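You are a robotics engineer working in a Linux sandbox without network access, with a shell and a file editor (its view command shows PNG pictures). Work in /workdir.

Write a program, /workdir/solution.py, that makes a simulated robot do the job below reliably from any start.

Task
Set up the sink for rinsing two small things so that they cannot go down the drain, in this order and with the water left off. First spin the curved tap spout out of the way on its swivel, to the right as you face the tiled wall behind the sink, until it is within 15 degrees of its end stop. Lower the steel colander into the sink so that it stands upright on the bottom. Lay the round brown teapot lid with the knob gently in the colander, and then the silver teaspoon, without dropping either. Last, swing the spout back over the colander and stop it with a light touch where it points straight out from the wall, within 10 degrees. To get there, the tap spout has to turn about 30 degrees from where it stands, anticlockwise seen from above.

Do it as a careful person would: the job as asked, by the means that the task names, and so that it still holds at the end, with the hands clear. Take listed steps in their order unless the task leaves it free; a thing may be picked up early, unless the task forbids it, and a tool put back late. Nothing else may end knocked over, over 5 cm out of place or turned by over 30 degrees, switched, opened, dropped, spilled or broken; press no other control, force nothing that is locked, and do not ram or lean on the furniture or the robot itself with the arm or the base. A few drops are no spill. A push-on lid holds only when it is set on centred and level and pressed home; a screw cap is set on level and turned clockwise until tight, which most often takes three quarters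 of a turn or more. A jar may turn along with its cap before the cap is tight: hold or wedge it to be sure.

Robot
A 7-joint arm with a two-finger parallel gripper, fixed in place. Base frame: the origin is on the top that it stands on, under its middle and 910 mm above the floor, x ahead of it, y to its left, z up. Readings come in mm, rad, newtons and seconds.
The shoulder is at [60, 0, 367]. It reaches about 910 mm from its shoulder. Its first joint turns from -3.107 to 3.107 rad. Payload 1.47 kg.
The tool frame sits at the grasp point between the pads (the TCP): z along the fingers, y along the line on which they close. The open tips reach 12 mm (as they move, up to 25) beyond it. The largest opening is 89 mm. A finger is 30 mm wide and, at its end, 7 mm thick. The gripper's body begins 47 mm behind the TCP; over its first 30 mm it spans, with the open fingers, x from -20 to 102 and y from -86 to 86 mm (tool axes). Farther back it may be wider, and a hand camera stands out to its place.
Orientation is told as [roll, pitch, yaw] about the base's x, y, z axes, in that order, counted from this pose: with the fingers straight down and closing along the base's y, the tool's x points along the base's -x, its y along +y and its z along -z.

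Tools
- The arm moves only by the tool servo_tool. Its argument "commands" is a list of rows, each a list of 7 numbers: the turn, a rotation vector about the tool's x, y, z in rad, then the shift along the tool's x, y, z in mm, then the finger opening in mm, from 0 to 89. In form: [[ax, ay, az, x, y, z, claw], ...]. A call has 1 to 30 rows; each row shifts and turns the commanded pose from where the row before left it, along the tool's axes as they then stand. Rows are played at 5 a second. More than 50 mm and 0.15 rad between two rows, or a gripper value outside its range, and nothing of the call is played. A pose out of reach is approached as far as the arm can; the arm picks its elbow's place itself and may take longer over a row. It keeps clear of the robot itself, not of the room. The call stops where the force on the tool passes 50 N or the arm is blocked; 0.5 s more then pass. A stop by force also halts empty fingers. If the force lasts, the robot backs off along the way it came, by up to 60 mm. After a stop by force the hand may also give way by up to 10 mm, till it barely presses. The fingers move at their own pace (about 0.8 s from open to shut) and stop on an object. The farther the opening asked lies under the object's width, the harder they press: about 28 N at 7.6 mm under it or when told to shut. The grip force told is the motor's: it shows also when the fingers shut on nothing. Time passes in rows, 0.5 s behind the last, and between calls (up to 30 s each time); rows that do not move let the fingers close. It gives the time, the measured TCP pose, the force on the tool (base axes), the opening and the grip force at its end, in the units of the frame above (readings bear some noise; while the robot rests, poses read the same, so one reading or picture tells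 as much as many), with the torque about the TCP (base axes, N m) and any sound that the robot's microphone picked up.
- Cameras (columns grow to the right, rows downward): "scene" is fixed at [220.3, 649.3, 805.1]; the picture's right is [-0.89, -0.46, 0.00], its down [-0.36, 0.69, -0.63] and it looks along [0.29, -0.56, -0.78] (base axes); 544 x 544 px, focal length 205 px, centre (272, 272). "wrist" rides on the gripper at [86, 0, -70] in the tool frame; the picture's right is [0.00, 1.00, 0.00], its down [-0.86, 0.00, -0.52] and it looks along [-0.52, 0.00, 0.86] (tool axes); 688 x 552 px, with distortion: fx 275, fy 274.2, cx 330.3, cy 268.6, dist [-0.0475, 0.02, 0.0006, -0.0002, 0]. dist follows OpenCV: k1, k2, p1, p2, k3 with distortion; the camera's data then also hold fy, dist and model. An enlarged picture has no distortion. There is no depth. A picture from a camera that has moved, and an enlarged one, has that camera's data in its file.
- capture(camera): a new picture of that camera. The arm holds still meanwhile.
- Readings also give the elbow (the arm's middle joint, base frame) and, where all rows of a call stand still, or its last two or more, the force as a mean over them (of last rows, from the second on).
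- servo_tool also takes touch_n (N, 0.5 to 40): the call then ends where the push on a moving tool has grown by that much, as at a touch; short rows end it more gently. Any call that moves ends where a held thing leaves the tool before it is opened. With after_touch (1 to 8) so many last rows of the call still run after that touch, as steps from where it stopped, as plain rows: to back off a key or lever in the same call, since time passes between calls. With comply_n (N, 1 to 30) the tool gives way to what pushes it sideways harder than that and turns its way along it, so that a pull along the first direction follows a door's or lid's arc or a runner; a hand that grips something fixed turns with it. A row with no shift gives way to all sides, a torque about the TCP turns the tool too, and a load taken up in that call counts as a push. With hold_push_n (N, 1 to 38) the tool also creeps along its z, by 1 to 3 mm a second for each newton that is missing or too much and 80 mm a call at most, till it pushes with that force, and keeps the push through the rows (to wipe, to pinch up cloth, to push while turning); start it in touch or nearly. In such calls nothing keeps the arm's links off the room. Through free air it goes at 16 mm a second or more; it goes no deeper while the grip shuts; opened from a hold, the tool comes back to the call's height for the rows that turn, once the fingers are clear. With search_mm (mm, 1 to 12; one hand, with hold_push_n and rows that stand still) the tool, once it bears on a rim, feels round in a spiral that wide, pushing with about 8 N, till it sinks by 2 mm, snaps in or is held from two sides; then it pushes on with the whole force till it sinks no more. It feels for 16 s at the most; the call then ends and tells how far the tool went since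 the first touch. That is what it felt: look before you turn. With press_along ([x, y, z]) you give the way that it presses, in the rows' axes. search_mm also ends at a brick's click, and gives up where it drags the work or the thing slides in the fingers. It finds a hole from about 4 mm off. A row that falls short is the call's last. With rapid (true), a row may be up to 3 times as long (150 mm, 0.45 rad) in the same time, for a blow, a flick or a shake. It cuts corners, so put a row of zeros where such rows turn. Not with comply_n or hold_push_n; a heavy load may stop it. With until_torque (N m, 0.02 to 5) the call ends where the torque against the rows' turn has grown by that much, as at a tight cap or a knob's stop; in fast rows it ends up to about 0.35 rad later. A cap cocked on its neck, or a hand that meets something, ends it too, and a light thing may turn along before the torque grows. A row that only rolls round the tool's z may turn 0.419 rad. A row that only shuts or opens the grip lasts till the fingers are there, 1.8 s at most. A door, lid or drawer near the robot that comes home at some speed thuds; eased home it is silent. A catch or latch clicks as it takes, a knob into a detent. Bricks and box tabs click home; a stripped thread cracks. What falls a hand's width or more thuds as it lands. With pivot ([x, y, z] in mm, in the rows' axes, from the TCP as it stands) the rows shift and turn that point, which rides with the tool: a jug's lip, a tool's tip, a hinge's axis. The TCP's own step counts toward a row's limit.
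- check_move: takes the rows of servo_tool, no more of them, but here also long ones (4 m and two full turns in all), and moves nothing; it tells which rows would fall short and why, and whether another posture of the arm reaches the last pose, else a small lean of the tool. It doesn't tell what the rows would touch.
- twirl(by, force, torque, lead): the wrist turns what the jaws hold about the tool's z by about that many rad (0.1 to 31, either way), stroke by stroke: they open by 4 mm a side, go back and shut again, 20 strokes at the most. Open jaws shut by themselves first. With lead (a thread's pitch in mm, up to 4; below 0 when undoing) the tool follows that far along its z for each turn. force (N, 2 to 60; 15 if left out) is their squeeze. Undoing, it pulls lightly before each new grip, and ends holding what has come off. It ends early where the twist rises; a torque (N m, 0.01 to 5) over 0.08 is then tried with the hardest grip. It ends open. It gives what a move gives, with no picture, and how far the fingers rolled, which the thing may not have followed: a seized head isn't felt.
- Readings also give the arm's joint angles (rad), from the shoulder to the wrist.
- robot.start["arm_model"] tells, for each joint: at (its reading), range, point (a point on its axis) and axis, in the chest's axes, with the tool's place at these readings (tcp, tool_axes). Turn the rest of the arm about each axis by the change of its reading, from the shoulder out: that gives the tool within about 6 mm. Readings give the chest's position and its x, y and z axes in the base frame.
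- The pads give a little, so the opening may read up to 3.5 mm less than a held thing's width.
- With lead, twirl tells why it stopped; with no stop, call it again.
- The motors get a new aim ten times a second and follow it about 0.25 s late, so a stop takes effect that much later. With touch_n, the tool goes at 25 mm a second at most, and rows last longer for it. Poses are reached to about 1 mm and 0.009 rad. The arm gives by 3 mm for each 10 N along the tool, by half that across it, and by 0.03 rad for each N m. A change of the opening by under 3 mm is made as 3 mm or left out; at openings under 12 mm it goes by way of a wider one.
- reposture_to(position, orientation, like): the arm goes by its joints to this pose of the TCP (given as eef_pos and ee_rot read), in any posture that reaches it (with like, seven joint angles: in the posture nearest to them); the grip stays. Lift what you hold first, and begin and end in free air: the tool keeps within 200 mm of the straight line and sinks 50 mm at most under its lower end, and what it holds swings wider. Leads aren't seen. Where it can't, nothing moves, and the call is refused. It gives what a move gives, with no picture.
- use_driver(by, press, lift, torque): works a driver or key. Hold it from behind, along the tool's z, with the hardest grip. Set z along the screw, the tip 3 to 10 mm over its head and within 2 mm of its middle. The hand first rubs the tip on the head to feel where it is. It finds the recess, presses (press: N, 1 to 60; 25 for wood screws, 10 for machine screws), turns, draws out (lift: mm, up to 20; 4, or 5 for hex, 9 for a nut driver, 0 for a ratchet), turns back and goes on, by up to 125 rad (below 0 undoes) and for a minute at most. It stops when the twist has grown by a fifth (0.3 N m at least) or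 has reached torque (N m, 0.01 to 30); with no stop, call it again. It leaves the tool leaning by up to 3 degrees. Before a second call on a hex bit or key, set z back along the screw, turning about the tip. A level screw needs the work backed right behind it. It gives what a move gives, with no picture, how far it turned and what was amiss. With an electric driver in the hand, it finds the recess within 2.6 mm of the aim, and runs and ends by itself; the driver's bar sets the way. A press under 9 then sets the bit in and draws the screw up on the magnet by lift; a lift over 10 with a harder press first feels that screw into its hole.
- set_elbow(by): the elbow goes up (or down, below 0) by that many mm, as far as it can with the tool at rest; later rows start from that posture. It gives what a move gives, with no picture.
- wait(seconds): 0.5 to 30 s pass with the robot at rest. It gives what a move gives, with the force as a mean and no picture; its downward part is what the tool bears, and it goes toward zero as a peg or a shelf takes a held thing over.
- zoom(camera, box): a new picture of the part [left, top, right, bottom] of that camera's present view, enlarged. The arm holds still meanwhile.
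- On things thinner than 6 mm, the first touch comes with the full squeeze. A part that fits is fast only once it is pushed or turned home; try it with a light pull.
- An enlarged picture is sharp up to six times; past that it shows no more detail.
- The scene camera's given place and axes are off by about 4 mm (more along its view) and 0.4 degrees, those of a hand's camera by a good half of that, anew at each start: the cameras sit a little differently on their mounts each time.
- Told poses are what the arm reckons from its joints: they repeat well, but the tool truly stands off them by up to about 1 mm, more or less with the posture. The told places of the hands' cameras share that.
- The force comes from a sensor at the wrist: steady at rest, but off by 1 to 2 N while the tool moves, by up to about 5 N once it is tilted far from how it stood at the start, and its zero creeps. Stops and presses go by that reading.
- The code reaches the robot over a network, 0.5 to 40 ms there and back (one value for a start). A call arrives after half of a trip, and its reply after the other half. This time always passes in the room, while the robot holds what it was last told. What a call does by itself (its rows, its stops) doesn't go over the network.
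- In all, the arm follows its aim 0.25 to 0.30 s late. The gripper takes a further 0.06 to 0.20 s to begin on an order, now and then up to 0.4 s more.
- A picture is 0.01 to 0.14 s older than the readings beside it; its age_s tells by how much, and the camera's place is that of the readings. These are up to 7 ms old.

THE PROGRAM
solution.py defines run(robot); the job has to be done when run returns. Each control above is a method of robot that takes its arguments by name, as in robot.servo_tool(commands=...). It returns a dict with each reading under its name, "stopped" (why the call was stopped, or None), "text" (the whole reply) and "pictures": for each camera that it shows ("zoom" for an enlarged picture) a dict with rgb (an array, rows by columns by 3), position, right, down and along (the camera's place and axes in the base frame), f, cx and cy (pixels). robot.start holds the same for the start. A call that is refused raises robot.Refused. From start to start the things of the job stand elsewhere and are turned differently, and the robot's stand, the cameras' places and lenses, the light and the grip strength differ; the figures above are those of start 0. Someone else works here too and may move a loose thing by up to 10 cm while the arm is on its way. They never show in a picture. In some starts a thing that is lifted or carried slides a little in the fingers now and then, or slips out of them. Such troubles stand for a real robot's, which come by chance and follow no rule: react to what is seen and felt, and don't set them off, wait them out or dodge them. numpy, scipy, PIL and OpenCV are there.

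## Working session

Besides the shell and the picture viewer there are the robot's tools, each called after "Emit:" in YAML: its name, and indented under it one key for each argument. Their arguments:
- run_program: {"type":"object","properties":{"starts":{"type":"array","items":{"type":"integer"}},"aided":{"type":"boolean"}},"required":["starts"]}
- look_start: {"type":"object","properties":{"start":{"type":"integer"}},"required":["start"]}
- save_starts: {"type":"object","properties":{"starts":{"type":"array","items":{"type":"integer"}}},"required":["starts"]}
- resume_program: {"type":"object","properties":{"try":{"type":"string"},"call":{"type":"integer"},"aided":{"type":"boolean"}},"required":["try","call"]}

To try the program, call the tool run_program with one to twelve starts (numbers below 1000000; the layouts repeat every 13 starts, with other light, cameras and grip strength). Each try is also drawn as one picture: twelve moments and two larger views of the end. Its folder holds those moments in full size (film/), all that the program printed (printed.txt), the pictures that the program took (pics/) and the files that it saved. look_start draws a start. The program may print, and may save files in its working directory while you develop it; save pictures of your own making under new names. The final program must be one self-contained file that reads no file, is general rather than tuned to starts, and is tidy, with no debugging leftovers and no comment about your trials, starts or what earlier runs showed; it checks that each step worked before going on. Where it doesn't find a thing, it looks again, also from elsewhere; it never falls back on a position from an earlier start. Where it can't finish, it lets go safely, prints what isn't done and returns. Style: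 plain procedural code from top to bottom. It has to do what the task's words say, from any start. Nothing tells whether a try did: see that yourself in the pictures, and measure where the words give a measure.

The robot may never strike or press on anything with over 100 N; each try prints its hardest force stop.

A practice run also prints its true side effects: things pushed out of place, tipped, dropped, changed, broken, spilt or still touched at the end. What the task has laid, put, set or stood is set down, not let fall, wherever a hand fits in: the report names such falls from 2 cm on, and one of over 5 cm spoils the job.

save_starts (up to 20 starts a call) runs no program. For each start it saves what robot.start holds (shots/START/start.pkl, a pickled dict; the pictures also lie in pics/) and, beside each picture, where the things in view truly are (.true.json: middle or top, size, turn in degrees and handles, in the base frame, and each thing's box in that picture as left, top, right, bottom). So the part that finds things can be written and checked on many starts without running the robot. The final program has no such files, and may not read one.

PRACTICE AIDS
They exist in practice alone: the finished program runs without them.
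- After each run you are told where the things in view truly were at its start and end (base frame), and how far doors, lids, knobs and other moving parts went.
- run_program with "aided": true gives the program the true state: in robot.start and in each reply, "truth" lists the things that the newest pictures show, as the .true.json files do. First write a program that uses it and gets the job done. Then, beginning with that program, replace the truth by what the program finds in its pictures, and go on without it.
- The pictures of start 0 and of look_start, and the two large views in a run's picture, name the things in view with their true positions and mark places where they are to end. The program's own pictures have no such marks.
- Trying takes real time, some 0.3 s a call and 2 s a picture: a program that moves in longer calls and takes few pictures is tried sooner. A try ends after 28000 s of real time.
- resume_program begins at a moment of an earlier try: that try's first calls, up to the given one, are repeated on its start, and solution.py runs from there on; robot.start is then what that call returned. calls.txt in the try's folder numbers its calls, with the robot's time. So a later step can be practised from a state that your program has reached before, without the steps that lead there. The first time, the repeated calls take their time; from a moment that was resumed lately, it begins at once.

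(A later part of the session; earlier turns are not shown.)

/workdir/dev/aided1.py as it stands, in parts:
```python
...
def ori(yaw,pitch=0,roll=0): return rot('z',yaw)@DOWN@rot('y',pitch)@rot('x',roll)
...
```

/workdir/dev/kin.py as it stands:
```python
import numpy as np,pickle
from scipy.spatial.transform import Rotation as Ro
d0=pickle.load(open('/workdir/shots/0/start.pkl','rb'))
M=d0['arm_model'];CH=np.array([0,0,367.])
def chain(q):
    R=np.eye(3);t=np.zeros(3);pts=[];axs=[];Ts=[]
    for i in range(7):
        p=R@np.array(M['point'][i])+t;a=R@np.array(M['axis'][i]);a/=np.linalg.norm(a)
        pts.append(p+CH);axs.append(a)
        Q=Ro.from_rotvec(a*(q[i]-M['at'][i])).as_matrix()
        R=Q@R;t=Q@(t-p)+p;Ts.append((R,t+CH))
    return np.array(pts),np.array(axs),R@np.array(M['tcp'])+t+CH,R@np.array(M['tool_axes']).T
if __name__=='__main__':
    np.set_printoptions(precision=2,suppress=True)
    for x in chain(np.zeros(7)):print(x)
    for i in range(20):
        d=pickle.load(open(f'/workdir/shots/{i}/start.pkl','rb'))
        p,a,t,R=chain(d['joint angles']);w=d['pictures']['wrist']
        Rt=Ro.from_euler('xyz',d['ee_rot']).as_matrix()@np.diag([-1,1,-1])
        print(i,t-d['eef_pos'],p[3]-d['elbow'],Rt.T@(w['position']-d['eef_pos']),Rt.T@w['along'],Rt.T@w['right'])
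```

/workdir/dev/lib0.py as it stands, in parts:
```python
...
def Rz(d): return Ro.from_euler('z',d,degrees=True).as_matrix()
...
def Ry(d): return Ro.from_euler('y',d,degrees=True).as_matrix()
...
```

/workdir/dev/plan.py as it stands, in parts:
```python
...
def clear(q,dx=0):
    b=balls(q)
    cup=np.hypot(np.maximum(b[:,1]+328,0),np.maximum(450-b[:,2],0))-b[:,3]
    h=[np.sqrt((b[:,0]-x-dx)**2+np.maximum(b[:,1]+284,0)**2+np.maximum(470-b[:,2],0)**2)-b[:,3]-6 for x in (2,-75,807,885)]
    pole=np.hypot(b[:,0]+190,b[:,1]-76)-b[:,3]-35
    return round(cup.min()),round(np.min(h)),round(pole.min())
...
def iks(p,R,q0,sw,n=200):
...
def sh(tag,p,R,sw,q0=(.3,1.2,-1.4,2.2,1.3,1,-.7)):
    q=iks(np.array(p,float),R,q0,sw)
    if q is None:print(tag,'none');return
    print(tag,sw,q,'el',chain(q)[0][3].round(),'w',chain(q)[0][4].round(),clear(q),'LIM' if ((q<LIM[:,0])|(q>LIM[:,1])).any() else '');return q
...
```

```bash
cd /workdir; cat > dev/l.sh <<'E'
grep -v TEXT $1/log.txt | sed 's/\.0\b//g; s/the commanded pose.*//; s/tap spou\[[^]]*\]/sp/; s/  */ /g' | cut -c1-190
E
sh dev/l.sh runs/012_start7 | sed -n '30,200p'; grep TEXT runs/012_start7/log.txt | tail -2
```

```text
go [ 124. -314. 213.] t 46.2 [124.3, -312.8, 212.5] el [272. 198. 434.] q [ 0.9 1.4 -1.6 2.9 1.1 0.8 0.6] F [0.5, 0.2, 0] w 88.4 0 
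 SNAP 11 colander sp 56.2/ colander[20, -360, 63] 180/0 teapot l[225, -430, 20] 180/0 teaspoon[229, -232, 7] 83/0
go [ 114. -266. 178.] t 49.4 [114.9, -266.3, 178.2] el [213. 174. 553.] q [ 1.1 0.9 -1.9 3. 0.9 0.7 -0.9] F [0.2, 0, 0.2] w 40 0.1 
 SNAP 12 colhover sp 56.2/ colander[20, -360, 63] 180/0 teapot l[225, -430, 20] 180/0 teaspoon[229, -232, 7] 83/0
go [ 98. -282. 117.] t 52.5 [98.5, -280.8, 116.8] el [226. 49. 609.] q [ 0.6 0.6 -1.4 2.9 1.1 0.2 -1.1] F [0.3, 0.3, 0.3] w 40 0.1 
grip t 53.7 [98.8, -281, 116.6] el [226. 49. 610.] q [ 0.6 0.6 -1.4 2.9 1.1 0.2 -1.1] F [0.8, -0.4, 0.1] w 8.1 26.7 
 SNAP 13 colgrip sp 56.2/ colander[18, -358, 63] 178/0 teapot l[225, -430, 20] 180/0 teaspoon[229, -232, 7] 83/0
go [ 98. -282. 177.] t 55.3 [97.5, -281.1, 177.3] el [224. 143. 570.] q [ 1. 0.9 -1.9 3. 0.9 0.6 -1. ] F [0.2, -0.1, -3.4] w 8.1 25.6 
wait t 56.3 [97.6, -280.9, 177.3] el [224. 145. 569.] q [ 1. 0.9 -1.9 3. 0.9 0.6 -1. ] F [0.3, 0.1, -3.6] w 8.1 25.3 
 SNAP 14 colheld sp 56.2/ colander[17, -358, 124] 178/0 teapot l[225, -430, 20] 180/0 teaspoon[229, -232, 7] 83/0
go [ 549. -327. 177.] t 60.9 [549.9, -325.8, 175.6] el [335. 54. 469.] q [ 0.4 1.2 -1.2 1.6 0.8 1.2 -0.2] F [0, 0.3, -3.5] w 8.1 25.7 
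wait t 61.9 [549.9, -325.8, 176.3] el [335. 53. 469.] q [ 0.4 1.2 -1.2 1.6 0.8 1.2 -0.2] F [0.2, 0.4, -3.5] w 8.1 25.9 
 SNAP 15 colover sp 56.2/ colander[469, -403, 123] 179/1 teapot l[225, -430, 20] 180/0 teaspoon[229, -232, 7] 83/0
go [ 549. -327. 15.] t 64.7 [549.6, -326.8, 14.1] el [355. 35. 391.] q [ 0.3 1.4 -1. 1.5 0.9 1. -0.1] F [0.2, 0.4, -3.4] w 8.1 26.1 
go [ 549. -327. -35.] t 68.2 [549, -327.1, -20.5] el [356. 26. 372.] q [ 0.2 1.5 -1. 1.4 0.9 0.9 -0.1] F [0.4, -0.1, -2.8] w 8.1 25.9 STOP stopped in row 15: the force on the tool changed by
 SNAP 16 coldown sp 56.2/ colander[467, -405, -74] 179/1 teapot l[225, -430, 20] 180/0 teaspoon[229, -232, 7] 83/0
go [ 546. -330. -19.] t 69.5 [545.7, -330.4, -19] el [356. 26. 374.] q [ 0.2 1.4 -1. 1.4 0.9 0.9 -0.1] F [0.5, 0.3, -0.2] w 20.3 0 
grip t 70.2 [545.7, -330.3, -19] el [356. 26. 374.] q [ 0.2 1.4 -1. 1.4 0.9 0.9 -0.1] F [0.4, 0.5, -0.2] w 20.3 0 
go [ 560. -316. 37.] t 71.8 [560.1, -316, 37.4] el [352. 40. 406.] q [ 0.3 1.3 -1. 1.5 0.9 1. -0.1] F [0.7, 0.3, 0] w 20.3 0.1 
go [ 560. -316. 110.] t 72.8 [559.1, -315.5, 110.6] el [344. 51. 442.] q [ 0.3 1.2 -1.1 1.5 0.8 1.1 -0.1] F [0.3, 0.5, -0.2] w 20.3 0.1 
go [ 473. -347. 120.] t 74.8 [473.4, -346.5, 120.4] el [319. 115. 457.] q [ 0.6 1.2 -1.2 2.1 1.3 0.7 0.3] F [0.5, 0.3, 0.3] w 88.9 0.1 
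 SNAP 17 insink sp 56.2/ colander[468, -406, -75] 180/0 teapot l[225, -430, 20] 180/0 teaspoon[229, -232, 7] 83/0
go [ 291. -347. 143.] t 76.9 [290.5, -347.1, 141.8] el [314. 122. 463.] q [ 0.6 1.2 -1.4 2.4 1.1 0.9 0.8] F [0.3, 0.4, 0] w 88.9 0 
 SNAP 18 lid sp 56.2/ colander[468, -406, -75] 180/0 teapot l[225, -430, 20] 180/0 teaspoon[229, -232, 7] 83/0
go [ 225. -430. 100.] t 78.9 [225.8, -431.3, 100.4] el [331. -47. 480.] q [ 0. 1.1 -1.3 2.2 1.3 1.1 1.1] F [0.4, 0.5, 0] w 43.9 0.1 
 SNAP 19 lidhover sp 56.2/ colander[468, -406, -75] 180/0 teapot l[225, -430, 20] 180/0 teaspoon[229, -232, 7] 83/0
go [ 225. -430. 62.] t 79.7 [225, -430, 62.2] el [337. -56. 461.] q [-0. 1.2 -1.2 2.1 1.4 1.1 1.1] F [0.2, 0.6, 0] w 43.9 0.1 
go [ 225. -430. 48.] t 81.2 [225, -429.6, 47.6] el [338. -60. 454.] q [-0. 1.2 -1.2 2.1 1.4 1.1 1.1] F [0.5, 0.4, 0.3] w 43.9 0.1 
grip t 82.4 [225, -430.1, 48.5] el [338. -60. 455.] q [-0. 1.2 -1.2 2.1 1.4 1.1 1.1] F [0.5, 0.1, 2.4] w 19.5 26 
 SNAP 20 lidgrip sp 56.2/ colander[468, -406, -75] 180/0 teapot l[225, -430, 20] -180/0 teaspoon[229, -232, 7] 83/0
go [ 225. -430. 78.] t 83.6 [224.1, -429.4, 77.7] el [334. -52. 471.] q [-0. 1.2 -1.2 2.2 1.4 1.1 1.1] F [0.4, 0.5, -0.9] w 19.5 26.5 
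 SNAP 21 lidheld sp 56.2/ colander[468, -406, -75] 180/0 teapot l[224, -429, 49] -180/0 teaspoon[229, -232, 7] 83/0
go [ 494. -406. -45.] t 87.5 [493.6, -406.8, -46.4] el [354. -48. 364.] q [-0. 1.5 -1. 1.5 1.4 1. 1.7] F [0.1, 0.2, -0.6] w 19.5 26 
 SNAP 22 lidover sp 56.2/ colander[468, -406, -75] 180/0 teapot l[493, -406, -75] -180/0 teaspoon[229, -232, 7] 83/0
go [ 494. -406. -80.] t 89.8 [494.2, -406.1, -64.3] el [353. -53. 354.] q [-0. 1.5 -1. 1.4 1.4 1. 1.7] F [0.4, 0.2, -0.5] w 19.5 26.1 STOP stopped in row 9: the force on the tool changed by 
 SNAP 23 liddown sp 56.2/ colander[470, -406, -75] 180/1 teapot l[494, -405, -93] -180/0 teaspoon[229, -232, 7] 83/0
grip t 91 [494.1, -406.1, -64.4] el [353. -53. 354.] q [-0. 1.5 -1. 1.4 1.4 1. 1.7] F [0.2, 0.3, 0.1] w 33.5 0 
go [ 494. -406. 100.] t 93 [494.2, -405.2, 100] el [347. -21. 443.] q [ 0.1 1.2 -1.2 1.6 1.2 1.2 1.8] F [0.3, 0.6, 0] w 33.5 0 
go [ 473. -347. 100.] t 96.1 [473.1, -346.6, 100.8] el [322. 101. 465.] q [ 0.5 1.2 -1.1 2.1 1.2 0.6 0.3] F [0.2, 0.4, 0.2] w 88.9 0.2 
 SNAP 24 lidin sp 56.2/ colander[470, -406, -75] 180/1 teapot l[491, -406, -96] 180/1 teaspoon[229, -232, 7] 83/0
go [ 283. -227. 150.] t 98.1 [282.6, -226.7, 149.6] el [167. 207. 552.] q [ 1.3 0.9 -1.5 2.9 1.4 0.4 0.2] F [0.3, 0.2, -0.1] w 88.9 0 
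 SNAP 25 spoon sp 56.2/ colander[470, -406, -75] 180/1 teapot l[491, -406, -96] 180/1 teaspoon[229, -232, 7] 83/0
go [ 228. -240. 85.] t 99.4 [229, -239.7, 85.1] el [245. 74. 588.] q [ 0.6 0.7 -1.3 2.7 1.3 0.7 -0.2] F [0.2, 0, 0.4] w 26 0.1 
 SNAP 26 spoonhover sp 56.2/ colander[470, -406, -75] 180/1 teapot l[491, -406, -96] 180/1 teaspoon[229, -232, 7] 83/0
go [ 228. -240. 38.] t 100.4 [227.4, -240.9, 37.6] el [285. 51. 555.] q [ 0.4 0.8 -1. 2.7 1.6 0.7 -0.3] F [0.1, 0.4, 0.2] w 26 0 
go [ 228. -240. 15.] t 102.2 [227.6, -239.5, 25.5] el [294. 47. 545.] q [ 0.4 0.8 -1. 2.7 1.6 0.7 -0.4] F [0.6, 0.6, 1] w 26 0.2 STOP stopped in row 6: the force on the tool changed by as mu
go [ 228. -240. 28.] t 103 [226.9, -240.6, 27.3] el [293. 47. 547.] q [ 0.4 0.8 -1. 2.7 1.6 0.7 -0.4] F [0.2, 0.5, 0.1] w 26 0 
grip t 104.1 [226.9, -240.6, 27.3] el [293. 47. 547.] q [ 0.4 0.8 -1. 2.7 1.6 0.7 -0.4] F [0.3, 0.6, 0.3] w 7.3 26.5 
 SNAP 27 spoongrip sp 56.2/ colander[470, -406, -75] 180/1 teapot l[491, -406, -96] 180/1 teaspoon[228, -232, 7] 83/0
go [ 228. -240. 55.] t 105.3 [228.4, -239.4, 54.6] el [269. 56. 571.] q [ 0.5 0.7 -1.1 2.7 1.5 0.6 -0.3] F [0.2, 0.5, -0.3] w 7.3 26.2 
 SNAP 28 spoonheld sp 56.2/ colander[470, -406, -75] 180/1 teapot l[491, -406, -96] 180/1 teaspoon[230, -231, 35] 83/0
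go [ 434. -424. -50.] t 109.5 [433.1, -424.4, -50.9] el [355. -31. 394.] q [ 0. 1.4 -0.8 1.7 1.4 0.6 0. ] F [0.3, 0.3, -0.1] w 7.3 25.7 
 SNAP 29 spoonover sp 56.2/ colander[470, -406, -75] 180/1 teapot l[491, -406, -96] 180/1 teaspoon[433, -421, -73] 90/14
go [ 434. -424. -95.] t 111.7 [434.3, -424.1, -69.3] el [355. -36. 382.] q [ 0. 1.4 -0.8 1.7 1.4 0.5 0. ] F [0.7, 0.3, 0.4] w 7.3 26.2 STOP stopped in row 8: the force on the tool changed by
 SNAP 30 spoondown sp 56.2/ colander[468, -406, -75] 180/1 teapot l[489, -406, -95] 180/1 teaspoon[435, -420, -92] 90/15
grip t 112.9 [434.3, -424.1, -69.3] el [355. -36. 382.] q [ 0. 1.4 -0.8 1.7 1.4 0.5 0. ] F [0.4, 0.5, 0.3] w 16.1 0 
 SNAP 31 spoonfree sp 56.2/ colander[470, -406, -75] 180/1 teapot l[491, -406, -96] 180/1 teaspoon[438, -421, -92] 89/27
go [ 434. -424. 100.] t 115.3 [433.5, -424, 100.5] el [333. 7. 485.] q [ 0.2 1.1 -1.1 1.9 1.2 0.7 0.1] F [0.1, 0.4, 0] w 16.1 0 
go [ 473. -347. 100.] t 116.4 [473.9, -347.5, 100.7] el [322. 98. 470.] q [ 0.5 1.1 -1.1 2.1 1.2 0.6 0.3] F [0.2, 0.7, 0.2] w 88.9 0.1 
 SNAP 32 spoonin sp 56.2/ colander[470, -406, -75] 180/1 teapot l[491, -406, -96] 180/1 teaspoon[439, -421, -93] 90/26
go [ 453. -357. 10.] t 117.6 [453, -356.2, 9.6] el [344. 68. 427.] q [ 0.4 1.3 -0.9 2. 1.4 0.4 0.2] F [0.4, 0.5, 0.3] w 88.9 0.1 
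 SNAP 33 spoonin sp 56.2/ colander[470, -406, -75] 180/1 teapot l[491, -406, -96] 180/1 teaspoon[439, -421, -93] 90/26
go [ 453. -295. 180.] t 119.2 [452, -294.3, 179.5] el [267. 155. 514.] q [ 0.8 1. -1.4 2.3 1. 0.7 0.4] F [0.4, 0.5, 0.2] w 88.9 0 
go [ 460. -370. 190.] t 120.6 [461.1, -370.4, 191.2] el [296. 123. 500.] q [ 0.7 1. -1.2 2.3 1.3 0.2 0. ] F [0.2, 0.7, 0.2] w 88.9 0 
 SNAP 34 spout sp 56.2/ colander[470, -406, -75] 180/1 teapot l[491, -406, -96] 180/1 teaspoon[439, -421, -93] 90/26
go [ 366. -410. 179.] t 122.3 [366, -409.1, 178.7] el [ 184. -116. 611.] q [-0.7 0.4 -0.3 2.6 -0. -0.8 0.1] F [0.2, 0.7, 0.1] w 88.9 0.1 
 SNAP 35 spoutb sp 56.2/ colander[470, -406, -75] 180/1 teapot l[491, -406, -96] 180/1 teaspoon[439, -421, -93] 90/26
go [ 356. -505. 224.] t 123.6 [364.5, -464.6, 203.6] el [ 136. -150. 613.] q [-1. 0.4 -0.2 2.4 -0.7 -0.6 0.3] F [0.2, 0.6, 0] w 35.9 0.1 STOP stopped in row 3: the arm was blocked; 
 SNAP 36 prefork sp 56.2/ colander[470, -406, -75] 180/1 teapot l[491, -406, -96] 180/1 teaspoon[439, -421, -93] 90/26
go [ 397. -539. 179.] t 124.5 [365.4, -463.7, 201.7] el [ 136. -151. 612.] q [-1. 0.4 -0.2 2.4 -0.7 -0.6 0.4] F [0.1, 0.5, -0.1] w 35.9 0.2 STOP stopped in row 1: the arm was blocked; 
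go [ 490. -494. 179.] t 125.5 [366.4, -462.3, 199.1] el [ 137. -152. 611.] q [-1. 0.4 -0.2 2.4 -0.7 -0.6 0.4] F [0.2, 0.4, 0.1] w 35.9 0.1 STOP stopped in row 1: the arm was blocked; 
 SNAP 37 forked sp 56.2/ colander[470, -406, -75] 180/1 teapot l[491, -406, -96] 180/1 teaspoon[439, -421, -93] 90/26
go [ 482. -494. 179.] t 127 [480.5, -495.6, 179.7] el [306. -43. 529.] q [-0. 0.9 -0.7 2. 0.7 -0.2 0.2] F [-0.4, 0.1, 0.3] w 35.9 0 
go [ 469. -442. 224.] t 128.6 [470.8, -440.7, 223.3] el [287. 23. 558.] q [ 0.3 0.8 -0.9 2.2 0.8 -0.2 0.2] F [0, 0.4, -0.2] w 35.9 0 
go [ 460. -370. 190.] t 130.1 [459.4, -370.3, 189.8] el [283. 87. 544.] q [ 0.6 0.8 -1.1 2.3 0.9 -0. 0.3] F [0, 0.5, 0.2] w 88.4 0.1 
 SNAP 38 spout sp 56.2/ colander[470, -406, -75] 180/1 teapot l[491, -406, -96] 180/1 teaspoon[439, -421, -93] 90/26
go [ 366. -410. 179.] t 131.4 [366.5, -409.5, 179.8] el [ 201. -101. 609.] q [-0.5 0.5 -0.5 2.6 -0.1 -0.8 0.3] F [0.3, 0.8, 0.1] w 88.4 0 
 SNAP 39 spoutb sp 56.2/ colander[470, -406, -75] 180/1 teapot l[491, -406, -96] 180/1 teaspoon[439, -421, -93] 90/26
go [ 430. -287. 228.] t 133.3 [429.3, -287.1, 227.4] el [231. 172. 539.] q [ 1. 0.9 -1.5 2.4 0.9 0.7 0.5] F [-0.2, 0.2, -0.1] w 88.4 0.1 
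 SNAP 40 end sp 56.2/ colander[470, -406, -75] 180/1 teapot l[491, -406, -96] 180/1 teaspoon[439, -421, -93] 90/26
   TEXT time: 124.5 | eef_pos: [365.4, -463.7, 201.7] | ee_rot: [-0.026, 0.859, 2.358] | contact_force: [0.1, 0.5, -0.1] | wrist_torque: [-0.08, 0.07, -0.01] | gripper_width: 35.9 | gripper_force: 0.2 | joint angles: [-1.045, 0.428, -0.178, 2.419, -0.691, -0.644, 0.351] | elbow: [136.1, -151.2, 612.0] | joints allow a turn about the tool's z of: [5.411, -4.712] | the forearm leant on something, up to 32 N | chest position: [0.1, 0.0, 367.0] | chest axes: [[1.0, 0.0, 0.0], [0.0, 1.0, -0.0001], [0.0, 0.0001, 1.0]] | hardest press of base, trunk or arm so far: 31 N | stops so far: 2 | stopped in row 1: the arm was blocked; the commanded pose is now the measured one
   TEXT time: 125.5 | eef_pos: [366.4, -462.3, 199.1] | ee_rot: [-0.033, 0.852, 2.356] | contact_force: [0.2, 0.4, 0.1] | wrist_torque: [-0.08, 0.11, -0.02] | gripper_width: 35.9 | gripper_force: 0.1 | joint angles: [-1.049, 0.433, -0.175, 2.417, -0.698, -0.641, 0.358] | elbow: [137.0, -152.2, 610.9] | joints allow a turn about the tool's z of: [5.411, -4.712] | the forearm leant on something, up to 34 N | chest position: [0.1, 0.0, 367.0] | chest axes: [[1.0, 0.0, 0.0], [0.0, 1.0, -0.0001], [0.0, 0.0001, 1.0]] | hardest press of base, trunk or arm so far: 31 N | stops so far: 3 | stopped in row 1: the arm was blocked; the commanded pose is now the measured one
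```

```bash
cd /workdir/dev; cat > t3.py <<'E'
from plan import *
def hd(d): return np.array([np.cos(np.radians(d)),np.sin(np.radians(d)),0])
def G(m,az,pitch,flip,z=117):
    R=ori(az+90,0,-20)
    if flip:R=R@Rz(180)
    R=R@Ry(pitch)
    return np.array([m[0],m[1],z])+111*hd(az),R
for name,d,pt,fl in (('C1',45,0,0),('C2',45,25,1),('C3',35,15,1),('C4',35,25,1)):
    print(name)
    for m in ((20,-360),(-15,-302),(20,-265),(80,-285),(-60,-310),(-75,-360),(20,-440),(110,-380)):
        o=''
        for z in (117,177):
            p,R=G(m,d,pt,fl,z)
            for sw in (70,45):
                q=iks(p,R,(.8,1.2,-1.7,2.8,1.1,.8,2 if fl else -1),sw,60)
                o+=' | none' if q is None else f' | J4 {q[3]:.2f} J6 {q[5]:.1f} J7 {q[6]:.1f} c{min(clear(q))}'
        print(m,o)
    for az in (45,55):
      for z in (177,-21):
        p,R=G((471,-405),az,pt,fl,z);sh(f'  sink {az} {z}',p,R,70,(.3,1.3,-1.1,1.5,.9,1.,2.9 if fl else -.1))
E
python3 t3.py
```

```text
C1
(20, -360)  | J4 2.89 J6 0.8 J7 -1.3 c95 | J4 2.91 J6 0.4 J7 -1.3 c95 | J4 2.93 J6 0.9 J7 -1.2 c62 | J4 2.98 J6 0.6 J7 -1.0 c62
(-15, -302)  | J4 3.12 J6 0.8 J7 -1.3 c141 | J4 3.13 J6 0.4 J7 -1.3 c141 | J4 3.18 J6 1.0 J7 -1.1 c117 | J4 3.23 J6 0.7 J7 -0.9 c117
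(20, -265)  | J4 3.21 J6 0.9 J7 -0.8 c151 | J4 3.24 J6 0.5 J7 -0.7 c151 | J4 3.25 J6 1.1 J7 -0.7 c148 | J4 3.29 J6 0.9 J7 -0.5 c130
(80, -285)  | J4 3.01 J6 0.9 J7 -0.8 c151 | J4 3.05 J6 0.5 J7 -0.6 c151 | J4 3.04 J6 1.0 J7 -0.7 c134 | J4 3.09 J6 0.8 J7 -0.4 c134
(-60, -310)  | J4 3.12 J6 0.8 J7 -1.6 c124 | J4 3.09 J6 0.4 J7 -1.7 c124 | J4 3.18 J6 1.0 J7 -1.4 c91 | J4 3.22 J6 0.6 J7 -1.2 c91
(-75, -360)  | J4 2.94 J6 0.8 J7 -1.8 c91 | J4 2.92 J6 0.4 J7 -1.9 c91 | J4 2.98 J6 0.9 J7 -1.7 c48 | J4 3.01 J6 0.5 J7 -1.5 c48
(20, -440)  | J4 2.64 J6 0.8 J7 -1.4 c52 | J4 2.66 J6 0.4 J7 -1.4 c52 | J4 2.67 J6 0.9 J7 -1.4 c-3 | J4 2.71 J6 0.6 J7 -1.2 c-3
(110, -380)  | J4 2.70 J6 0.9 J7 -1.0 c81 | J4 2.74 J6 0.5 J7 -0.9 c81 | J4 2.72 J6 1.0 J7 -1.0 c44 | J4 2.77 J6 0.6 J7 -0.7 c44
  sink 45 177 70 [ 0.4   1.28 -1.37  1.53  0.92  1.3  -0.22] el [341.  62. 442.] w [ 567. -203.  403.] (22, 150, 151) 
  sink 45 -21 70 [ 0.29  1.56 -1.12  1.42  1.1   1.05 -0.14] el [354.  39. 347.] w [ 563. -206.  207.] (191, 227, 151) 
  sink 55 177 70 [ 0.52  1.26 -1.39  1.7   0.96  1.2  -0.43] el [331.  94. 447.] w [ 543. -181.  398.] (41, 177, 151) 
  sink 55 -21 70 [ 0.4   1.54 -1.11  1.58  1.18  0.95 -0.37] el [349.  70. 352.] w [ 540. -183.  201.] (201, 227, 151) 
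C2
(20, -360)  | J4 2.61 J6 1.1 J7 2.2 c74 | J4 2.66 J6 0.8 J7 2.5 c74 | J4 2.62 J6 1.2 J7 2.2 c16 | J4 2.66 J6 0.9 J7 2.5 c16
(-15, -302)  | J4 2.83 J6 1.0 J7 2.2 c97 | J4 2.89 J6 0.7 J7 2.5 c97 | J4 2.85 J6 1.2 J7 2.2 c54 | J4 2.89 J6 0.9 J7 2.5 c54
(20, -265)  | J4 2.87 J6 1.2 J7 2.3 c121 | J4 2.92 J6 0.8 J7 2.6 c121 | J4 2.88 J6 1.3 J7 2.4 c85 | J4 2.92 J6 1.0 J7 2.7 c85
(80, -285)  | J4 2.68 J6 1.2 J7 2.4 c108 | J4 2.73 J6 0.9 J7 2.7 c108 | J4 2.68 J6 1.3 J7 2.4 c68 | J4 2.73 J6 1.1 J7 2.7 c68
(-60, -310)  | J4 2.87 J6 0.9 J7 2.0 c93 | J4 2.93 J6 0.6 J7 2.3 c93 | J4 2.89 J6 1.1 J7 2.0 c47 | J4 2.94 J6 0.8 J7 2.4 c47
(-75, -360)  | J4 2.72 J6 0.9 J7 1.9 c74 | J4 2.78 J6 0.6 J7 2.2 c74 | J4 2.74 J6 1.0 J7 1.9 c16 | J4 2.80 J6 0.7 J7 2.3 c16
(20, -440)  | J4 2.36 J6 1.1 J7 2.1 c56 | J4 2.41 J6 0.8 J7 2.5 c35 | J4 2.37 J6 1.1 J7 2.1 c4 | J4 2.42 J6 0.9 J7 2.5 c-16
(110, -380)  | J4 2.37 J6 1.2 J7 2.4 c71 | J4 2.42 J6 0.9 J7 2.7 c54 | J4 2.38 J6 1.3 J7 2.4 c11 | J4 2.42 J6 1.1 J7 2.7 c11
  sink 45 177 70 [-0.21  1.4  -1.25  0.58  0.88  1.99  3.18] el [ 335. -109.  400.] w [ 634. -292.  418.] (-36, 96, 151) LIM
  sink 45 -21 none
  sink 55 177 70 [ 0.07  1.34 -1.3   1.01  0.79  1.81  2.91] el [351. -30. 420.] w [ 625. -251.  411.] (-5, 107, 151) 
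  sink 55 -21 70 [-0.04  1.65 -1.16  0.85  0.93  1.58  3.04] el [348. -59. 322.] w [ 618. -257.  217.] (165, 227, 151) 
C3
(20, -360)  | J4 2.62 J6 1.0 J7 2.2 c60 | J4 2.67 J6 0.7 J7 2.5 c60 | J4 2.63 J6 1.1 J7 2.3 c4 | J4 2.68 J6 0.9 J7 2.6 c4
(-15, -302)  | J4 2.84 J6 1.0 J7 2.2 c86 | J4 2.90 J6 0.7 J7 2.5 c86 | J4 2.85 J6 1.1 J7 2.3 c45 | J4 2.90 J6 0.9 J7 2.6 c45
(20, -265)  | J4 2.89 J6 1.1 J7 2.4 c111 | J4 2.94 J6 0.8 J7 2.7 c111 | J4 2.89 J6 1.2 J7 2.4 c79 | J4 2.94 J6 1.0 J7 2.7 c79
(80, -285)  | J4 2.71 J6 1.2 J7 2.5 c97 | J4 2.76 J6 0.8 J7 2.8 c97 | J4 2.71 J6 1.3 J7 2.5 c60 | J4 2.75 J6 1.0 J7 2.8 c60
(-60, -310)  | J4 2.87 J6 0.9 J7 2.0 c81 | J4 2.92 J6 0.6 J7 2.3 c81 | J4 2.89 J6 1.1 J7 2.1 c38 | J4 2.94 J6 0.8 J7 2.4 c38
(-75, -360)  | J4 2.72 J6 0.9 J7 1.9 c60 | J4 2.77 J6 0.5 J7 2.2 c60 | J4 2.73 J6 1.0 J7 2.0 c4 | J4 2.79 J6 0.7 J7 2.3 c4
(20, -440)  | J4 2.37 J6 1.0 J7 2.2 c55 | J4 2.42 J6 0.7 J7 2.5 c38 | J4 2.38 J6 1.1 J7 2.2 c-3 | J4 2.42 J6 0.9 J7 2.5 c-13
(110, -380)  | J4 2.40 J6 1.2 J7 2.5 c57 | J4 2.45 J6 0.9 J7 2.7 c57 | J4 2.40 J6 1.3 J7 2.5 c-3 | J4 2.44 J6 1.0 J7 2.7 c-3
  sink 45 177 70 [ 0.12  1.32 -1.32  1.12  0.85  1.67  3.03] el [351. -17. 428.] w [ 611. -252.  416.] (-5, 111, 151) 
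  sink 45 -21 70 [ 0.03  1.62 -1.15  1.    1.    1.43  3.13] el [353. -40. 332.] w [ 606. -257.  221.] (163, 227, 151) LIM
  sink 55 177 70 [ 0.28  1.29 -1.35  1.34  0.83  1.55  2.83] el [348.  30. 436.] w [ 593. -221.  410.] (14, 128, 151) 
  sink 55 -21 70 [ 0.19  1.58 -1.14  1.24  1.    1.3   2.92] el [356.   7. 342.] w [ 588. -225.  215.] (174, 227, 151) 
C4
(20, -360)  | J4 2.48 J6 1.2 J7 2.3 c70 | J4 2.53 J6 0.9 J7 2.6 c52 | J4 2.49 J6 1.3 J7 2.3 c11 | J4 2.53 J6 1.0 J7 2.6 c11
(-15, -302)  | J4 2.71 J6 1.1 J7 2.3 c80 | J4 2.76 J6 0.8 J7 2.6 c80 | J4 2.72 J6 1.2 J7 2.3 c27 | J4 2.76 J6 1.0 J7 2.6 c27
(20, -265)  | J4 2.75 J6 1.2 J7 2.4 c97 | J4 2.80 J6 0.9 J7 2.7 c97 | J4 2.75 J6 1.3 J7 2.4 c54 | J4 2.80 J6 1.1 J7 2.8 c54
(80, -285)  | J4 2.57 J6 1.3 J7 2.5 c87 | J4 2.61 J6 1.0 J7 2.8 c87 | J4 2.57 J6 1.4 J7 2.5 c38 | J4 2.61 J6 1.2 J7 2.8 c38
(-60, -310)  | J4 2.75 J6 1.0 J7 2.2 c77 | J4 2.80 J6 0.7 J7 2.5 c77 | J4 2.76 J6 1.1 J7 2.2 c23 | J4 2.81 J6 0.9 J7 2.5 c23
(-75, -360)  | J4 2.60 J6 1.0 J7 2.1 c71 | J4 2.66 J6 0.7 J7 2.4 c65 | J4 2.61 J6 1.1 J7 2.1 c11 | J4 2.66 J6 0.9 J7 2.4 c11
(20, -440)  | J4 2.23 J6 1.2 J7 2.3 c42 | J4 2.27 J6 0.9 J7 2.6 c13 | J4 2.23 J6 1.3 J7 2.3 c-17 | J4 2.27 J6 1.0 J7 2.6 c-35
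(110, -380)  | J4 2.24 J6 1.3 J7 2.5 c48 | J4 2.29 J6 1.1 J7 2.8 c34 | J4 2.24 J6 1.4 J7 2.5 c6 | J4 2.28 J6 1.2 J7 2.8 c-14
  sink 45 177 70 [-0.21  1.4  -1.25  0.58  0.88  1.99  3.18] el [ 335. -109.  400.] w [ 634. -292.  418.] (-36, 96, 151) LIM
  sink 45 -21 none
  sink 55 177 70 [ 0.07  1.34 -1.3   1.01  0.79  1.81  2.91] el [351. -30. 420.] w [ 625. -251.  411.] (-5, 107, 151) 
  sink 55 -21 70 [-0.04  1.65 -1.16  0.85  0.93  1.58  3.04] el [348. -59. 322.] w [ 618. -257.  217.] (165, 227, 151) 
```

```bash
cd /workdir; cat > dev/motion.py <<'E'
"""Set up the sink for rinsing: spout aside, colander in, lid and spoon into it, spout back.

Lengths are in mm and angles in degrees. Everything is found with the hand's camera.
"""
import cv2
import numpy as np
from scipy.optimize import least_squares
from scipy.spatial.transform import Rotation

UP = np.array([0.0, 0.0, 1.0])
DOWN = np.diag([-1.0, 1.0, -1.0])       # tool axes with the fingers straight down
CAMERA = np.array([86.0, 0.0, -70.0])   # the hand's camera in the tool frame
SHOULDER = np.array([60.0, 0.0, 367.0])
WRIST_BACK = 247.0                      # from the TCP back to the wrist

SINK_DEPTH = 138.0
TAP_PIVOT = (9.0, -191.0)               # the spout's swivel, from the middle of the sink
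SPOUT_ASIDE = 56.0                      # 0 is straight out from the wall, the end stop is at 60
RIM_RADIUS, RIM_HEIGHT = 118.0, 124.0   # the colander
LID_RADIUS = 43.0

arm = {}    # the latest readings, and the camera's measured offset on its mount
sink = {}   # the sink's middle at counter height, and its turn


class Mishap(Exception):
    """A step did not go as planned."""


# Geometry

def turn(axis, angle):
    return Rotation.from_euler(axis, angle, degrees=True).as_matrix()


def heading(angle):
    return np.array([np.cos(np.radians(angle)), np.sin(np.radians(angle)), 0.0])


def at_height(point, z):
    return np.array([point[0], point[1], z], float)


def hand(yaw, pitch=0.0, roll=0.0):
    """Tool axes. At yaw 90 the camera is on the -y side; pitch points the fingers to that side."""
    return turn("z", yaw) @ DOWN @ turn("y", pitch) @ turn("x", roll)


def by_sink(x, y, z):
    """A point told from the sink's middle, with y away from the wall."""
    return sink["middle"] + turn("z", sink["yaw"]) @ [x, y, z]


def from_sink(point):
    return turn("z", -sink["yaw"]) @ (point - sink["middle"])


# Moving

def read(reply):
    arm["place"] = np.array(reply["eef_pos"], float)
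    arm["axes"] = Rotation.from_euler("xyz", reply["ee_rot"]).as_matrix() @ DOWN
    arm["width"] = reply["gripper_width"]
    arm["force"] = np.array(reply["contact_force"], float)
    arm["elbow"] = reply["elbow"][2]
    return reply.get("stopped")


def rows_through(poses, step):
    """Servo rows from the present pose through these poses, at most step mm each."""
    rows, place, axes = [], arm["place"], arm["axes"]
    for next_place, next_axes in poses:
        shift = next_place - place
        spin = Rotation.from_matrix(axes.T @ next_axes).as_rotvec()
        count = 1 + int(max(np.linalg.norm(shift) / step, np.linalg.norm(spin) / 0.13))
        for i in range(count):
            now = axes @ Rotation.from_rotvec(spin * i / count).as_matrix()
            rows.append([*(spin / count).tolist(), *(now.T @ shift / count).tolist(), arm["claw"]])
        place, axes = next_place, next_axes
    return rows


def check_hold():
    if arm["held"] and arm["width"] < 2.0:
        name, arm["held"] = arm["held"], None
        raise Mishap(f"the {name} slipped out of the fingers")


def keep_elbow_out(robot):
    """Keep the elbow out to the side, as a raised one would meet the wall cupboards."""
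    wrist = arm["place"] - WRIST_BACK * arm["axes"][:, 2]
    change = SHOULDER[2] + 50 + 0.35 * (wrist[2] - SHOULDER[2]) - arm["elbow"]
    if not -25 < change < 60:
        read(robot.set_elbow(by=float(change)))
        check_hold()


def move(robot, place, axes=None, claw=None, step=40.0):
    """Go straight to a pose through free air."""
    axes = arm["axes"] if axes is None else axes
    arm["claw"] = arm["claw"] if claw is None else float(claw)
    for _ in range(15):
        rows = rows_through([(place, axes)], step)
        stopped = read(robot.servo_tool(commands=rows[:8]))
        check_hold()
        if stopped:
            raise Mishap(f"the arm was stopped on its way: {stopped}")
        keep_elbow_out(robot)
        if len(rows) <= 8 and np.linalg.norm(place - arm["place"]) < 2.5:
            return
    raise Mishap("a pose is out of reach")


def feel(robot, poses, force, step=4.0):
    """Go slowly through the poses; tell whether a touch ended the move."""
    rows = rows_through(poses, step)
    for first in range(0, len(rows), 30):
        stopped = read(robot.servo_tool(commands=rows[first:first + 30], touch_n=force))
        check_hold()
        if stopped:
            return True
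    return False


def feel_down(robot, z, force, step=3.0):
    return feel(robot, [(at_height(arm["place"], z), arm["axes"])], force, step)


def grip(robot, opening):
    arm["claw"], arm["held"] = float(opening), None
    read(robot.servo_tool(commands=[[0, 0, 0, 0, 0, 0, arm["claw"]]]))


def take(robot, name, least, most):
    """Shut the fingers and check by their opening that they hold the thing."""
    opening = arm["claw"]
    grip(robot, 0)
    if not least < arm["width"] < most:
        grip(robot, opening)
        raise Mishap(f"the fingers missed the {name}")
    arm["held"] = name


def swing_elbow_out(robot):
    """Go by short joint steps, through an upright posture, to one with the elbow out to the left."""
    model, joints = robot.start["arm_model"], np.array(robot.start["joint angles"])
    for goal in ([joints[0], 0, -joints[0], 1.95, 0, 1.2, joints[6]],
                 [1.6, 0, -1.6, 1.95, 0, 1.2, 1.57],
                 [1.31, 1.18, -1.94, 2.04, 1.05, 1.69, 0.73]):
        for joints in np.linspace(joints, goal, 2 + int(np.abs(goal - joints).max() / 1.3))[1:]:
            place, axes = np.array(model["tcp"]), np.array(model["tool_axes"]).T
            for i in reversed(range(7)):
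                spin = Rotation.from_rotvec(np.array(model["axis"][i]) * (joints[i] - model["at"][i])).as_matrix()
                place, axes = spin @ (place - model["point"][i]) + model["point"][i], spin @ axes
            if read(robot.reposture_to(position=(place + robot.start["chest position"]).tolist(),
                                       orientation=Rotation.from_matrix(axes @ DOWN).as_euler("xyz").tolist(),
                                       like=joints.tolist())):
                raise Mishap("the arm was stopped while changing its posture")

E
cat > dev/steps_a.py <<'E'

def picture(robot,tag=''):
    return robot.snap(tag)

def look(robot, camera, axes, tag=''):
    move(robot, camera - axes @ CAMERA, axes, claw=89)
    return picture(robot,tag)

def look_by_sink(robot,x,y,z,yaw,pitch,tag=''):
    return look(robot,by_sink(x,y,z),hand(sink['yaw']+yaw,pitch),tag)

def find_sink(robot):
    T=look(robot,np.array([430,-330,330.]),hand(90,28),'sink')
    sink.update(middle=at_height(T['sink']['top'],0),yaw=0.)
    look_by_sink(robot,-130,60,250,20,15,'sink')
    look_by_sink(robot,80,60,260,160,15,'sink')

def find_spout(robot):
    look_by_sink(robot,-10,25,300,100,45,'spout')
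    return look_by_sink(robot,-105,-5,290,125,50,'spoutb')['tap spout']['now']

def fork(angle, back=0.0):
    axes = hand(sink["yaw"] + 104 + 0.65 * angle, 50)
    return by_sink(*TAP_PIVOT, 179) + 102 * heading(sink["yaw"] + 90 + angle) - back * axes[:, 2], axes

def set_spout(robot, goal, slack):
    angle = find_spout(robot)
    if abs(angle - goal) <= slack:
        return True
    move(robot, *fork(angle, 70), claw=36)
    if feel(robot, [fork(angle)], 4, step=8):
        raise Mishap("the fingers met the spout")
    end = goal + 4.5 * np.sign(goal - angle)
    feel(robot, [fork(a) for a in np.linspace(angle, end, 2 + int(abs(end - angle) / 4))[1:]], 4, step=12)
    move(robot, *fork(goal))
    move(robot, *fork(goal, 70), step=20)
    return False

def rim_grasp(middle, side):
    return at_height(middle, 117) + 111 * heading(side), hand(side + 90, 0, -20)

def cramped(middle, side):
    place, axes = rim_grasp(middle, side)
    return np.linalg.norm((place - WRIST_BACK * axes[:, 2] - SHOULDER)[:2])

def set_colander(robot):
    T=look_by_sink(robot,0,10,220,90,25,'insink')
    o=T['colander']
    if o['centre'][2]<-60 and o['tilt']<6:return True
    if o['tilt']>6 or abs(o['centre'][2]-63)>5:look_by_sink(robot,-230,70,300,60,35,'counter');raise RuntimeError('colander lies badly')
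    look_by_sink(robot,-230,70,300,60,35,'counter')
    o=look_by_sink(robot,-370,70,320,45,35,'colander')['colander']
    for k in range(5):
        m=at_height(o['centre'],0);h=(o['yaw']+90)%180-90
        near=cramped(m,h+45)<222
        p,R=rim_grasp(m,h+(-45 if near else 45))
        b=40 if near else 65
        move(robot,p-b*R[:,2],R,claw=40);o=picture(robot,'colhover')['colander']
        if np.linalg.norm(at_height(o['centre'],0)-m)>5:
            move(robot,at_height(arm['place'],190));continue
        if feel(robot,[(p,R)],4,8):raise Mishap('touched the colander')
        take(robot,'colander',3,20);picture(robot,'colgrip')
        if not near:break
        d=np.zeros(3)
        while cramped(m+d,h+45)<240:d+=2*heading(sink['yaw']-45)
        move(robot,p+8*UP,step=8);feel(robot,[(p+8*UP+d,R)],4,8);feel_down(robot,108,3);grip(robot,30)
        move(robot,arm['place']-40*R[:,2],step=15)
        o=look_by_sink(robot,-370,70,320,45,35,'colander')['colander']
    move(robot,p+20*UP,step=10)
    q,R=rim_grasp(by_sink(-2,0,0),sink['yaw']+45)
    s=from_sink(p)
    move(robot,by_sink(s[0]+10,max(s[1],115),173),R,step=20);picture(robot,'colheld')
    move(robot,by_sink(-20,115,173),step=25);move(robot,at_height(q,173),step=25);picture(robot,'colover')
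    move(robot,at_height(q,15),step=15)
    feel_down(robot,-40,3);picture(robot,'coldown')
    arm['held']=None
    move(robot,arm['place']+5*R[:,1],claw=20);grip(robot,20)
    move(robot,arm['place']-60*R[:,2],step=12);move(robot,at_height(arm['place'],110))
    return False

def inside(T,name):
    return np.linalg.norm(at_height(T[name]['centre'],0)-at_height(T['colander']['centre'],0))<80 and T[name]['centre'][2]<-50

def lay_lid(robot):
    T=look_by_sink(robot,0,10,200,90,25,'lidin');m=at_height(T['colander']['centre'],0)
    if inside(T,'teapot lid'):return True
    o=look_by_sink(robot,-220,20,240,45,22,'lid')['teapot lid'];R=hand(-70)
    if o['tilt']>10 or abs(o['centre'][2]-20)>6:raise RuntimeError('lid lies badly')
    for k in range(3):
        l=at_height(o['centre'],0)
        move(robot,at_height(l,100),R,claw=44);o=picture(robot,'lidhover')['teapot lid']
        if np.linalg.norm(at_height(o['centre'],0)-l)<4:break
    move(robot,at_height(l,66));feel_down(robot,48.5,2)
    take(robot,'teapot lid',12,26);picture(robot,'lidgrip')
    move(robot,at_height(l,70),step=10);picture(robot,'lidheld')
    q=m+[26,0,0]
    move(robot,at_height(m,70),hand(0),step=25);move(robot,at_height(q,-45),step=25);picture(robot,'lidover')
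    feel_down(robot,-80,2);picture(robot,'liddown');grip(robot,34);move(robot,at_height(q,100),step=25)
    return False

def lay_spoon(robot):
    T=look_by_sink(robot,0,10,200,90,25,'spoonin');m=at_height(T['colander']['centre'],0)
    if inside(T,'teaspoon'):
        look_by_sink(robot,-20,0,110,90,25,'spoonin');move(robot,by_sink(-20,60,150));return True
    o=look_by_sink(robot,-190,130,250,90,25,'spoon')['teaspoon']
    if o['tilt']>10 or abs(o['centre'][2]-7)>6:raise RuntimeError('spoon lies badly')
    for k in range(3):
        s=at_height(o['centre'],0);p=s-8*heading(o['yaw']);R=hand(o['yaw']%180);mid=(s-p)@R[:,0]
        move(robot,at_height(p,85),R,claw=26);o=picture(robot,'spoonhover')['teaspoon']
        if np.linalg.norm(at_height(o['centre'],0)-s)<4:break
    move(robot,at_height(p,38));feel_down(robot,15,2);move(robot,arm['place']+2*UP)
    take(robot,'teaspoon',3,14);picture(robot,'spoongrip')
    move(robot,at_height(p,50),step=10);picture(robot,'spoonheld')
    R=hand(90,15);q=m+[-36,0,0]+(15-5-mid)*heading(-90)
    move(robot,at_height(q,55),R,step=25);move(robot,at_height(q,-50),step=25);picture(robot,'spoonover')
    feel_down(robot,-95,1.5);picture(robot,'spoondown');grip(robot,16);picture(robot,'spoonfree');move(robot,at_height(q,100),step=20)
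    return False

def run(robot):
    arm.update(claw=89.0, held=None);read(robot.start)
    swing_elbow_out(robot);find_sink(robot)
    for step,args in ((set_spout,(SPOUT_ASIDE,6)),(set_colander,()),(lay_lid,()),(lay_spoon,()),(set_spout,(0,4))):
        for k in range(4):
            try:
                if step(robot,*args):break
            except Mishap as e:
                print('MISHAP',e,arm['place'])
                robot.wait(seconds=1);picture(robot,'mishap')
                if arm['held']:return
                move(robot,at_height(arm['place'],max(arm['place'][2],150)))
            except RuntimeError as e:print(e);return
        else:print('gave up');return
    look(robot,np.array([430,-330,330.]),hand(90,28),'end')
E
cat > dev/hook.py <<'E'

import pickle,sys
class Spy:
    def __init__(s,robot):
        s.r=robot;s.start=robot.start;s.Refused=robot.Refused;s.log=open('log.txt','w');s.T={};s.n=0;s.k=0
    def say(s,*a):print(*a,file=s.log,flush=True)
    def __getattr__(s,name):
        f=getattr(s.r,name)
        def g(**k):
            r=f(**k);s.k+=1
            if 'elbow' in r and name not in('capture','zoom'):
                s.say(s.k,name[:5],len(k.get('commands','')),'t',r['time'],r['eef_pos'],'el',round(r['elbow'][2]),'q',np.round(r['joint angles'],1)[3:],'F',r['contact_force'],'w',r['gripper_width'],('STOP '+r['stopped'][:110]) if r.get('stopped') else '')
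                x=[t for t in r['text'].split('\n') if t.split(':')[0] not in('time','eef_pos','ee_rot','contact_force','wrist_torque','gripper_width','gripper_force','joint angles','elbow','chest position','chest axes','stopped','stops so far') and not t.startswith(('joints allow','stopped in','hardest press'))]
                if x:s.say('    NOTE',' | '.join(x)[:300])
            if name in('capture','zoom'):
                t=r.get('truth',[]);t=t.get('things',t) if isinstance(t,dict) else t
                if isinstance(t,dict):t=sum([v if isinstance(v,list) else [v] for v in t.values()],[])
                T={o['name']:o for o in t};s.T.update(T);s.n+=1
                fr=sys._getframe(1);st=[]
                while fr and fr.f_code.co_name!='run':st.append(fr.f_code.co_name);fr=fr.f_back
                tag=s.tag or '-'.join(x for x in st[::-1] if x not in('picture','look','look_by_sink','snap'));s.tag=''
                pic=r['pictures']['zoom' if name=='zoom' else k['camera']]
                pickle.dump(dict(pic=pic,truth=T,all=dict(s.T),p=arm['place'],R=arm['axes'],w=arm['width'],offset=arm.get('offset'),sink=dict(sink)),open(f"v{s.n:02d}_{tag}.pkl",'wb'))
                s.say(s.k,' SNAP',s.n,tag,*[f"{k[-5:]}{o['centre'] if 'now' not in o else ''} {o.get('now',o.get('yaw'))}/{o.get('tilt','')}" for k,o in T.items() if k in('tap spout','colander','teapot lid','teaspoon')])
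            return r
        return g
    tag=''
    def snap(s,tag):
        s.tag=tag;s.capture(camera='wrist');return s.T
_run=run
def run(robot):_run(Spy(robot))
E
cat dev/motion.py dev/steps_a.py dev/hook.py > solution.py; python3 -c "import solution"
```

```text
(no output)
```

Emit:
run_program:
  starts: [0,11]
  aided: true

```text
start 0: the program ran to its end; ended at 159 s after 131 calls; force stops 0; side effects: none; picture: runs/013_start0/film.png
truly, at the start (base frame, mm): tap spout middle [464.0, -558.0, 161.0], turned to 25.0 degrees (shut 8.0, open 60.0); colander middle [20.0, -360.0, 63.0], turned -180.0 degrees; sink top [473.0, -405.0, -138.0], turned -180.0 degrees; teapot lid middle [225.0, -430.0, 20.0], turned -180.0 degrees; teaspoon middle [223.0, -259.0, 7.0], turned -99.0 degrees
truly, at the end (base frame, mm): tap spout middle [483.0, -554.0, 161.0], turned to -1.3 degrees (shut 8.0, open 60.0); colander middle [469.0, -406.0, -75.0], turned 179.0 degrees; sink top [473.0, -405.0, -138.0], turned -180.0 degrees; teapot lid middle [489.0, -407.0, -96.0], turned -112.0 degrees; teaspoon middle [447.0, -420.0, -97.0], turned -85.0 degrees; cold tap handle middle [424.0, -597.0, 56.0], turned to -0.0 degrees (shut 0.0, open 75.0); small pump spray middle [331.0, -594.0, 52.0], turned 180.0 degrees; hot tap handle middle [540.0, -596.0, 56.0], turned to 0.0 degrees (shut 0.0, open 75.0); red moose mug middle [313.0, -591.0, 35.0], turned -180.0 degrees; soap pump middle [192.0, -571.0, 146.0], slid to -0.0 (shut 0.0, open 14.0); cutlery cup middle [705.0, -515.0, 89.0], turned -180.0 degrees; soap dispenser middle [192.0, -588.0, 62.0], turned -180.0 degrees; dish rack middle [802.0, -383.0, 49.0], turned -180.0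 degrees
truly, parts that move: tap spout turns from 8 (shut) to 60 (open) degrees: 25 at the start, -1.3 to 55.3 on the way, -1.3 at the end; cold tap handle turns from 0 (shut) to 75 (open) degrees: -0 at the start, -0 to -0 on the way, -0 at the end; hot tap handle turns from 0 (shut) to 75 (open) degrees: 0 at the start, 0 to 0 on the way, 0 at the end; soap pump slides from 0 (shut) to 14 (open) mm: -0 at the start, -0 to -0 on the way, -0 at the end; kettle lid turns from 0 (shut) to 82 (open) degrees: -0 at the start, -0 to -0 on the way, -0 at the end; kettle switch turns from 0 (shut) to 14 (open) degrees: 0 at the start, 0 to 0 on the way, 0 at the end; top drawer slides from 0 (shut) to 595 (open) mm: 0 at the start, 0 to 0 on the way, 0 at the end

start 11: the program ran to its end; ended at 156 s after 131 calls; force stops 0; side effects: none; picture: runs/013_start11/film.png
truly, at the start (base frame, mm): tap spout middle [464.0, -558.0, 161.0], turned to 25.0 degrees (shut 8.0, open 60.0); colander middle [20.0, -360.0, 63.0], turned -180.0 degrees; sink top [473.0, -405.0, -138.0], turned -180.0 degrees; teapot lid middle [241.0, -480.0, 20.0], turned 101.0 degrees; teaspoon middle [230.0, -244.0, 7.0], turned -80.0 degrees
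truly, at the end (base frame, mm): tap spout middle [483.0, -554.0, 161.0], turned to -1.5 degrees (shut 8.0, open 60.0); colander middle [471.0, -406.0, -75.0], turned 179.0 degrees; sink top [473.0, -405.0, -138.0], turned -180.0 degrees; teapot lid middle [489.0, -406.0, -96.0], turned 171.0 degrees; teaspoon middle [452.0, -417.0, -97.0], turned -87.0 degrees; cold tap handle middle [424.0, -597.0, 56.0], turned to -0.0 degrees (shut 0.0, open 75.0); small pump spray middle [331.0, -594.0, 52.0], turned 180.0 degrees; hot tap handle middle [540.0, -596.0, 56.0], turned to 0.0 degrees (shut 0.0, open 75.0); red moose mug middle [313.0, -591.0, 35.0], turned -180.0 degrees; cutlery cup middle [705.0, -515.0, 89.0], turned -180.0 degrees; soap dispenser middle [192.0, -588.0, 62.0], turned -180.0 degrees; dish rack middle [802.0, -383.0, 49.0], turned -180.0 degrees
truly, parts that move: tap spout turns from 8 (shut) to 60 (open) degrees: 25 at the start, -1.5 to 56.2 on the way, -1.5 at the end; cold tap handle turns from 0 (shut) to 75 (open) degrees: -0 at the start, -0 to -0 on the way, -0 at the end; hot tap handle turns from 0 (shut) to 75 (open) degrees: 0 at the start, 0 to 0 on the way, 0 at the end; soap pump slides from 0 (shut) to 14 (open) mm: -0 at the start, -0 to -0 on the way, -0 at the end; kettle lid turns from 0 (shut) to 82 (open) degrees: -0 at the start, -0 to -0 on the way, -0 at the end; kettle switch turns from 0 (shut) to 14 (open) degrees: 0 at the start, 0 to 0 on the way, 0 at the end; top drawer slides from 0 (shut) to 595 (open) mm: 0 at the start, 0 to 0 on the way, 0 at the end
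```

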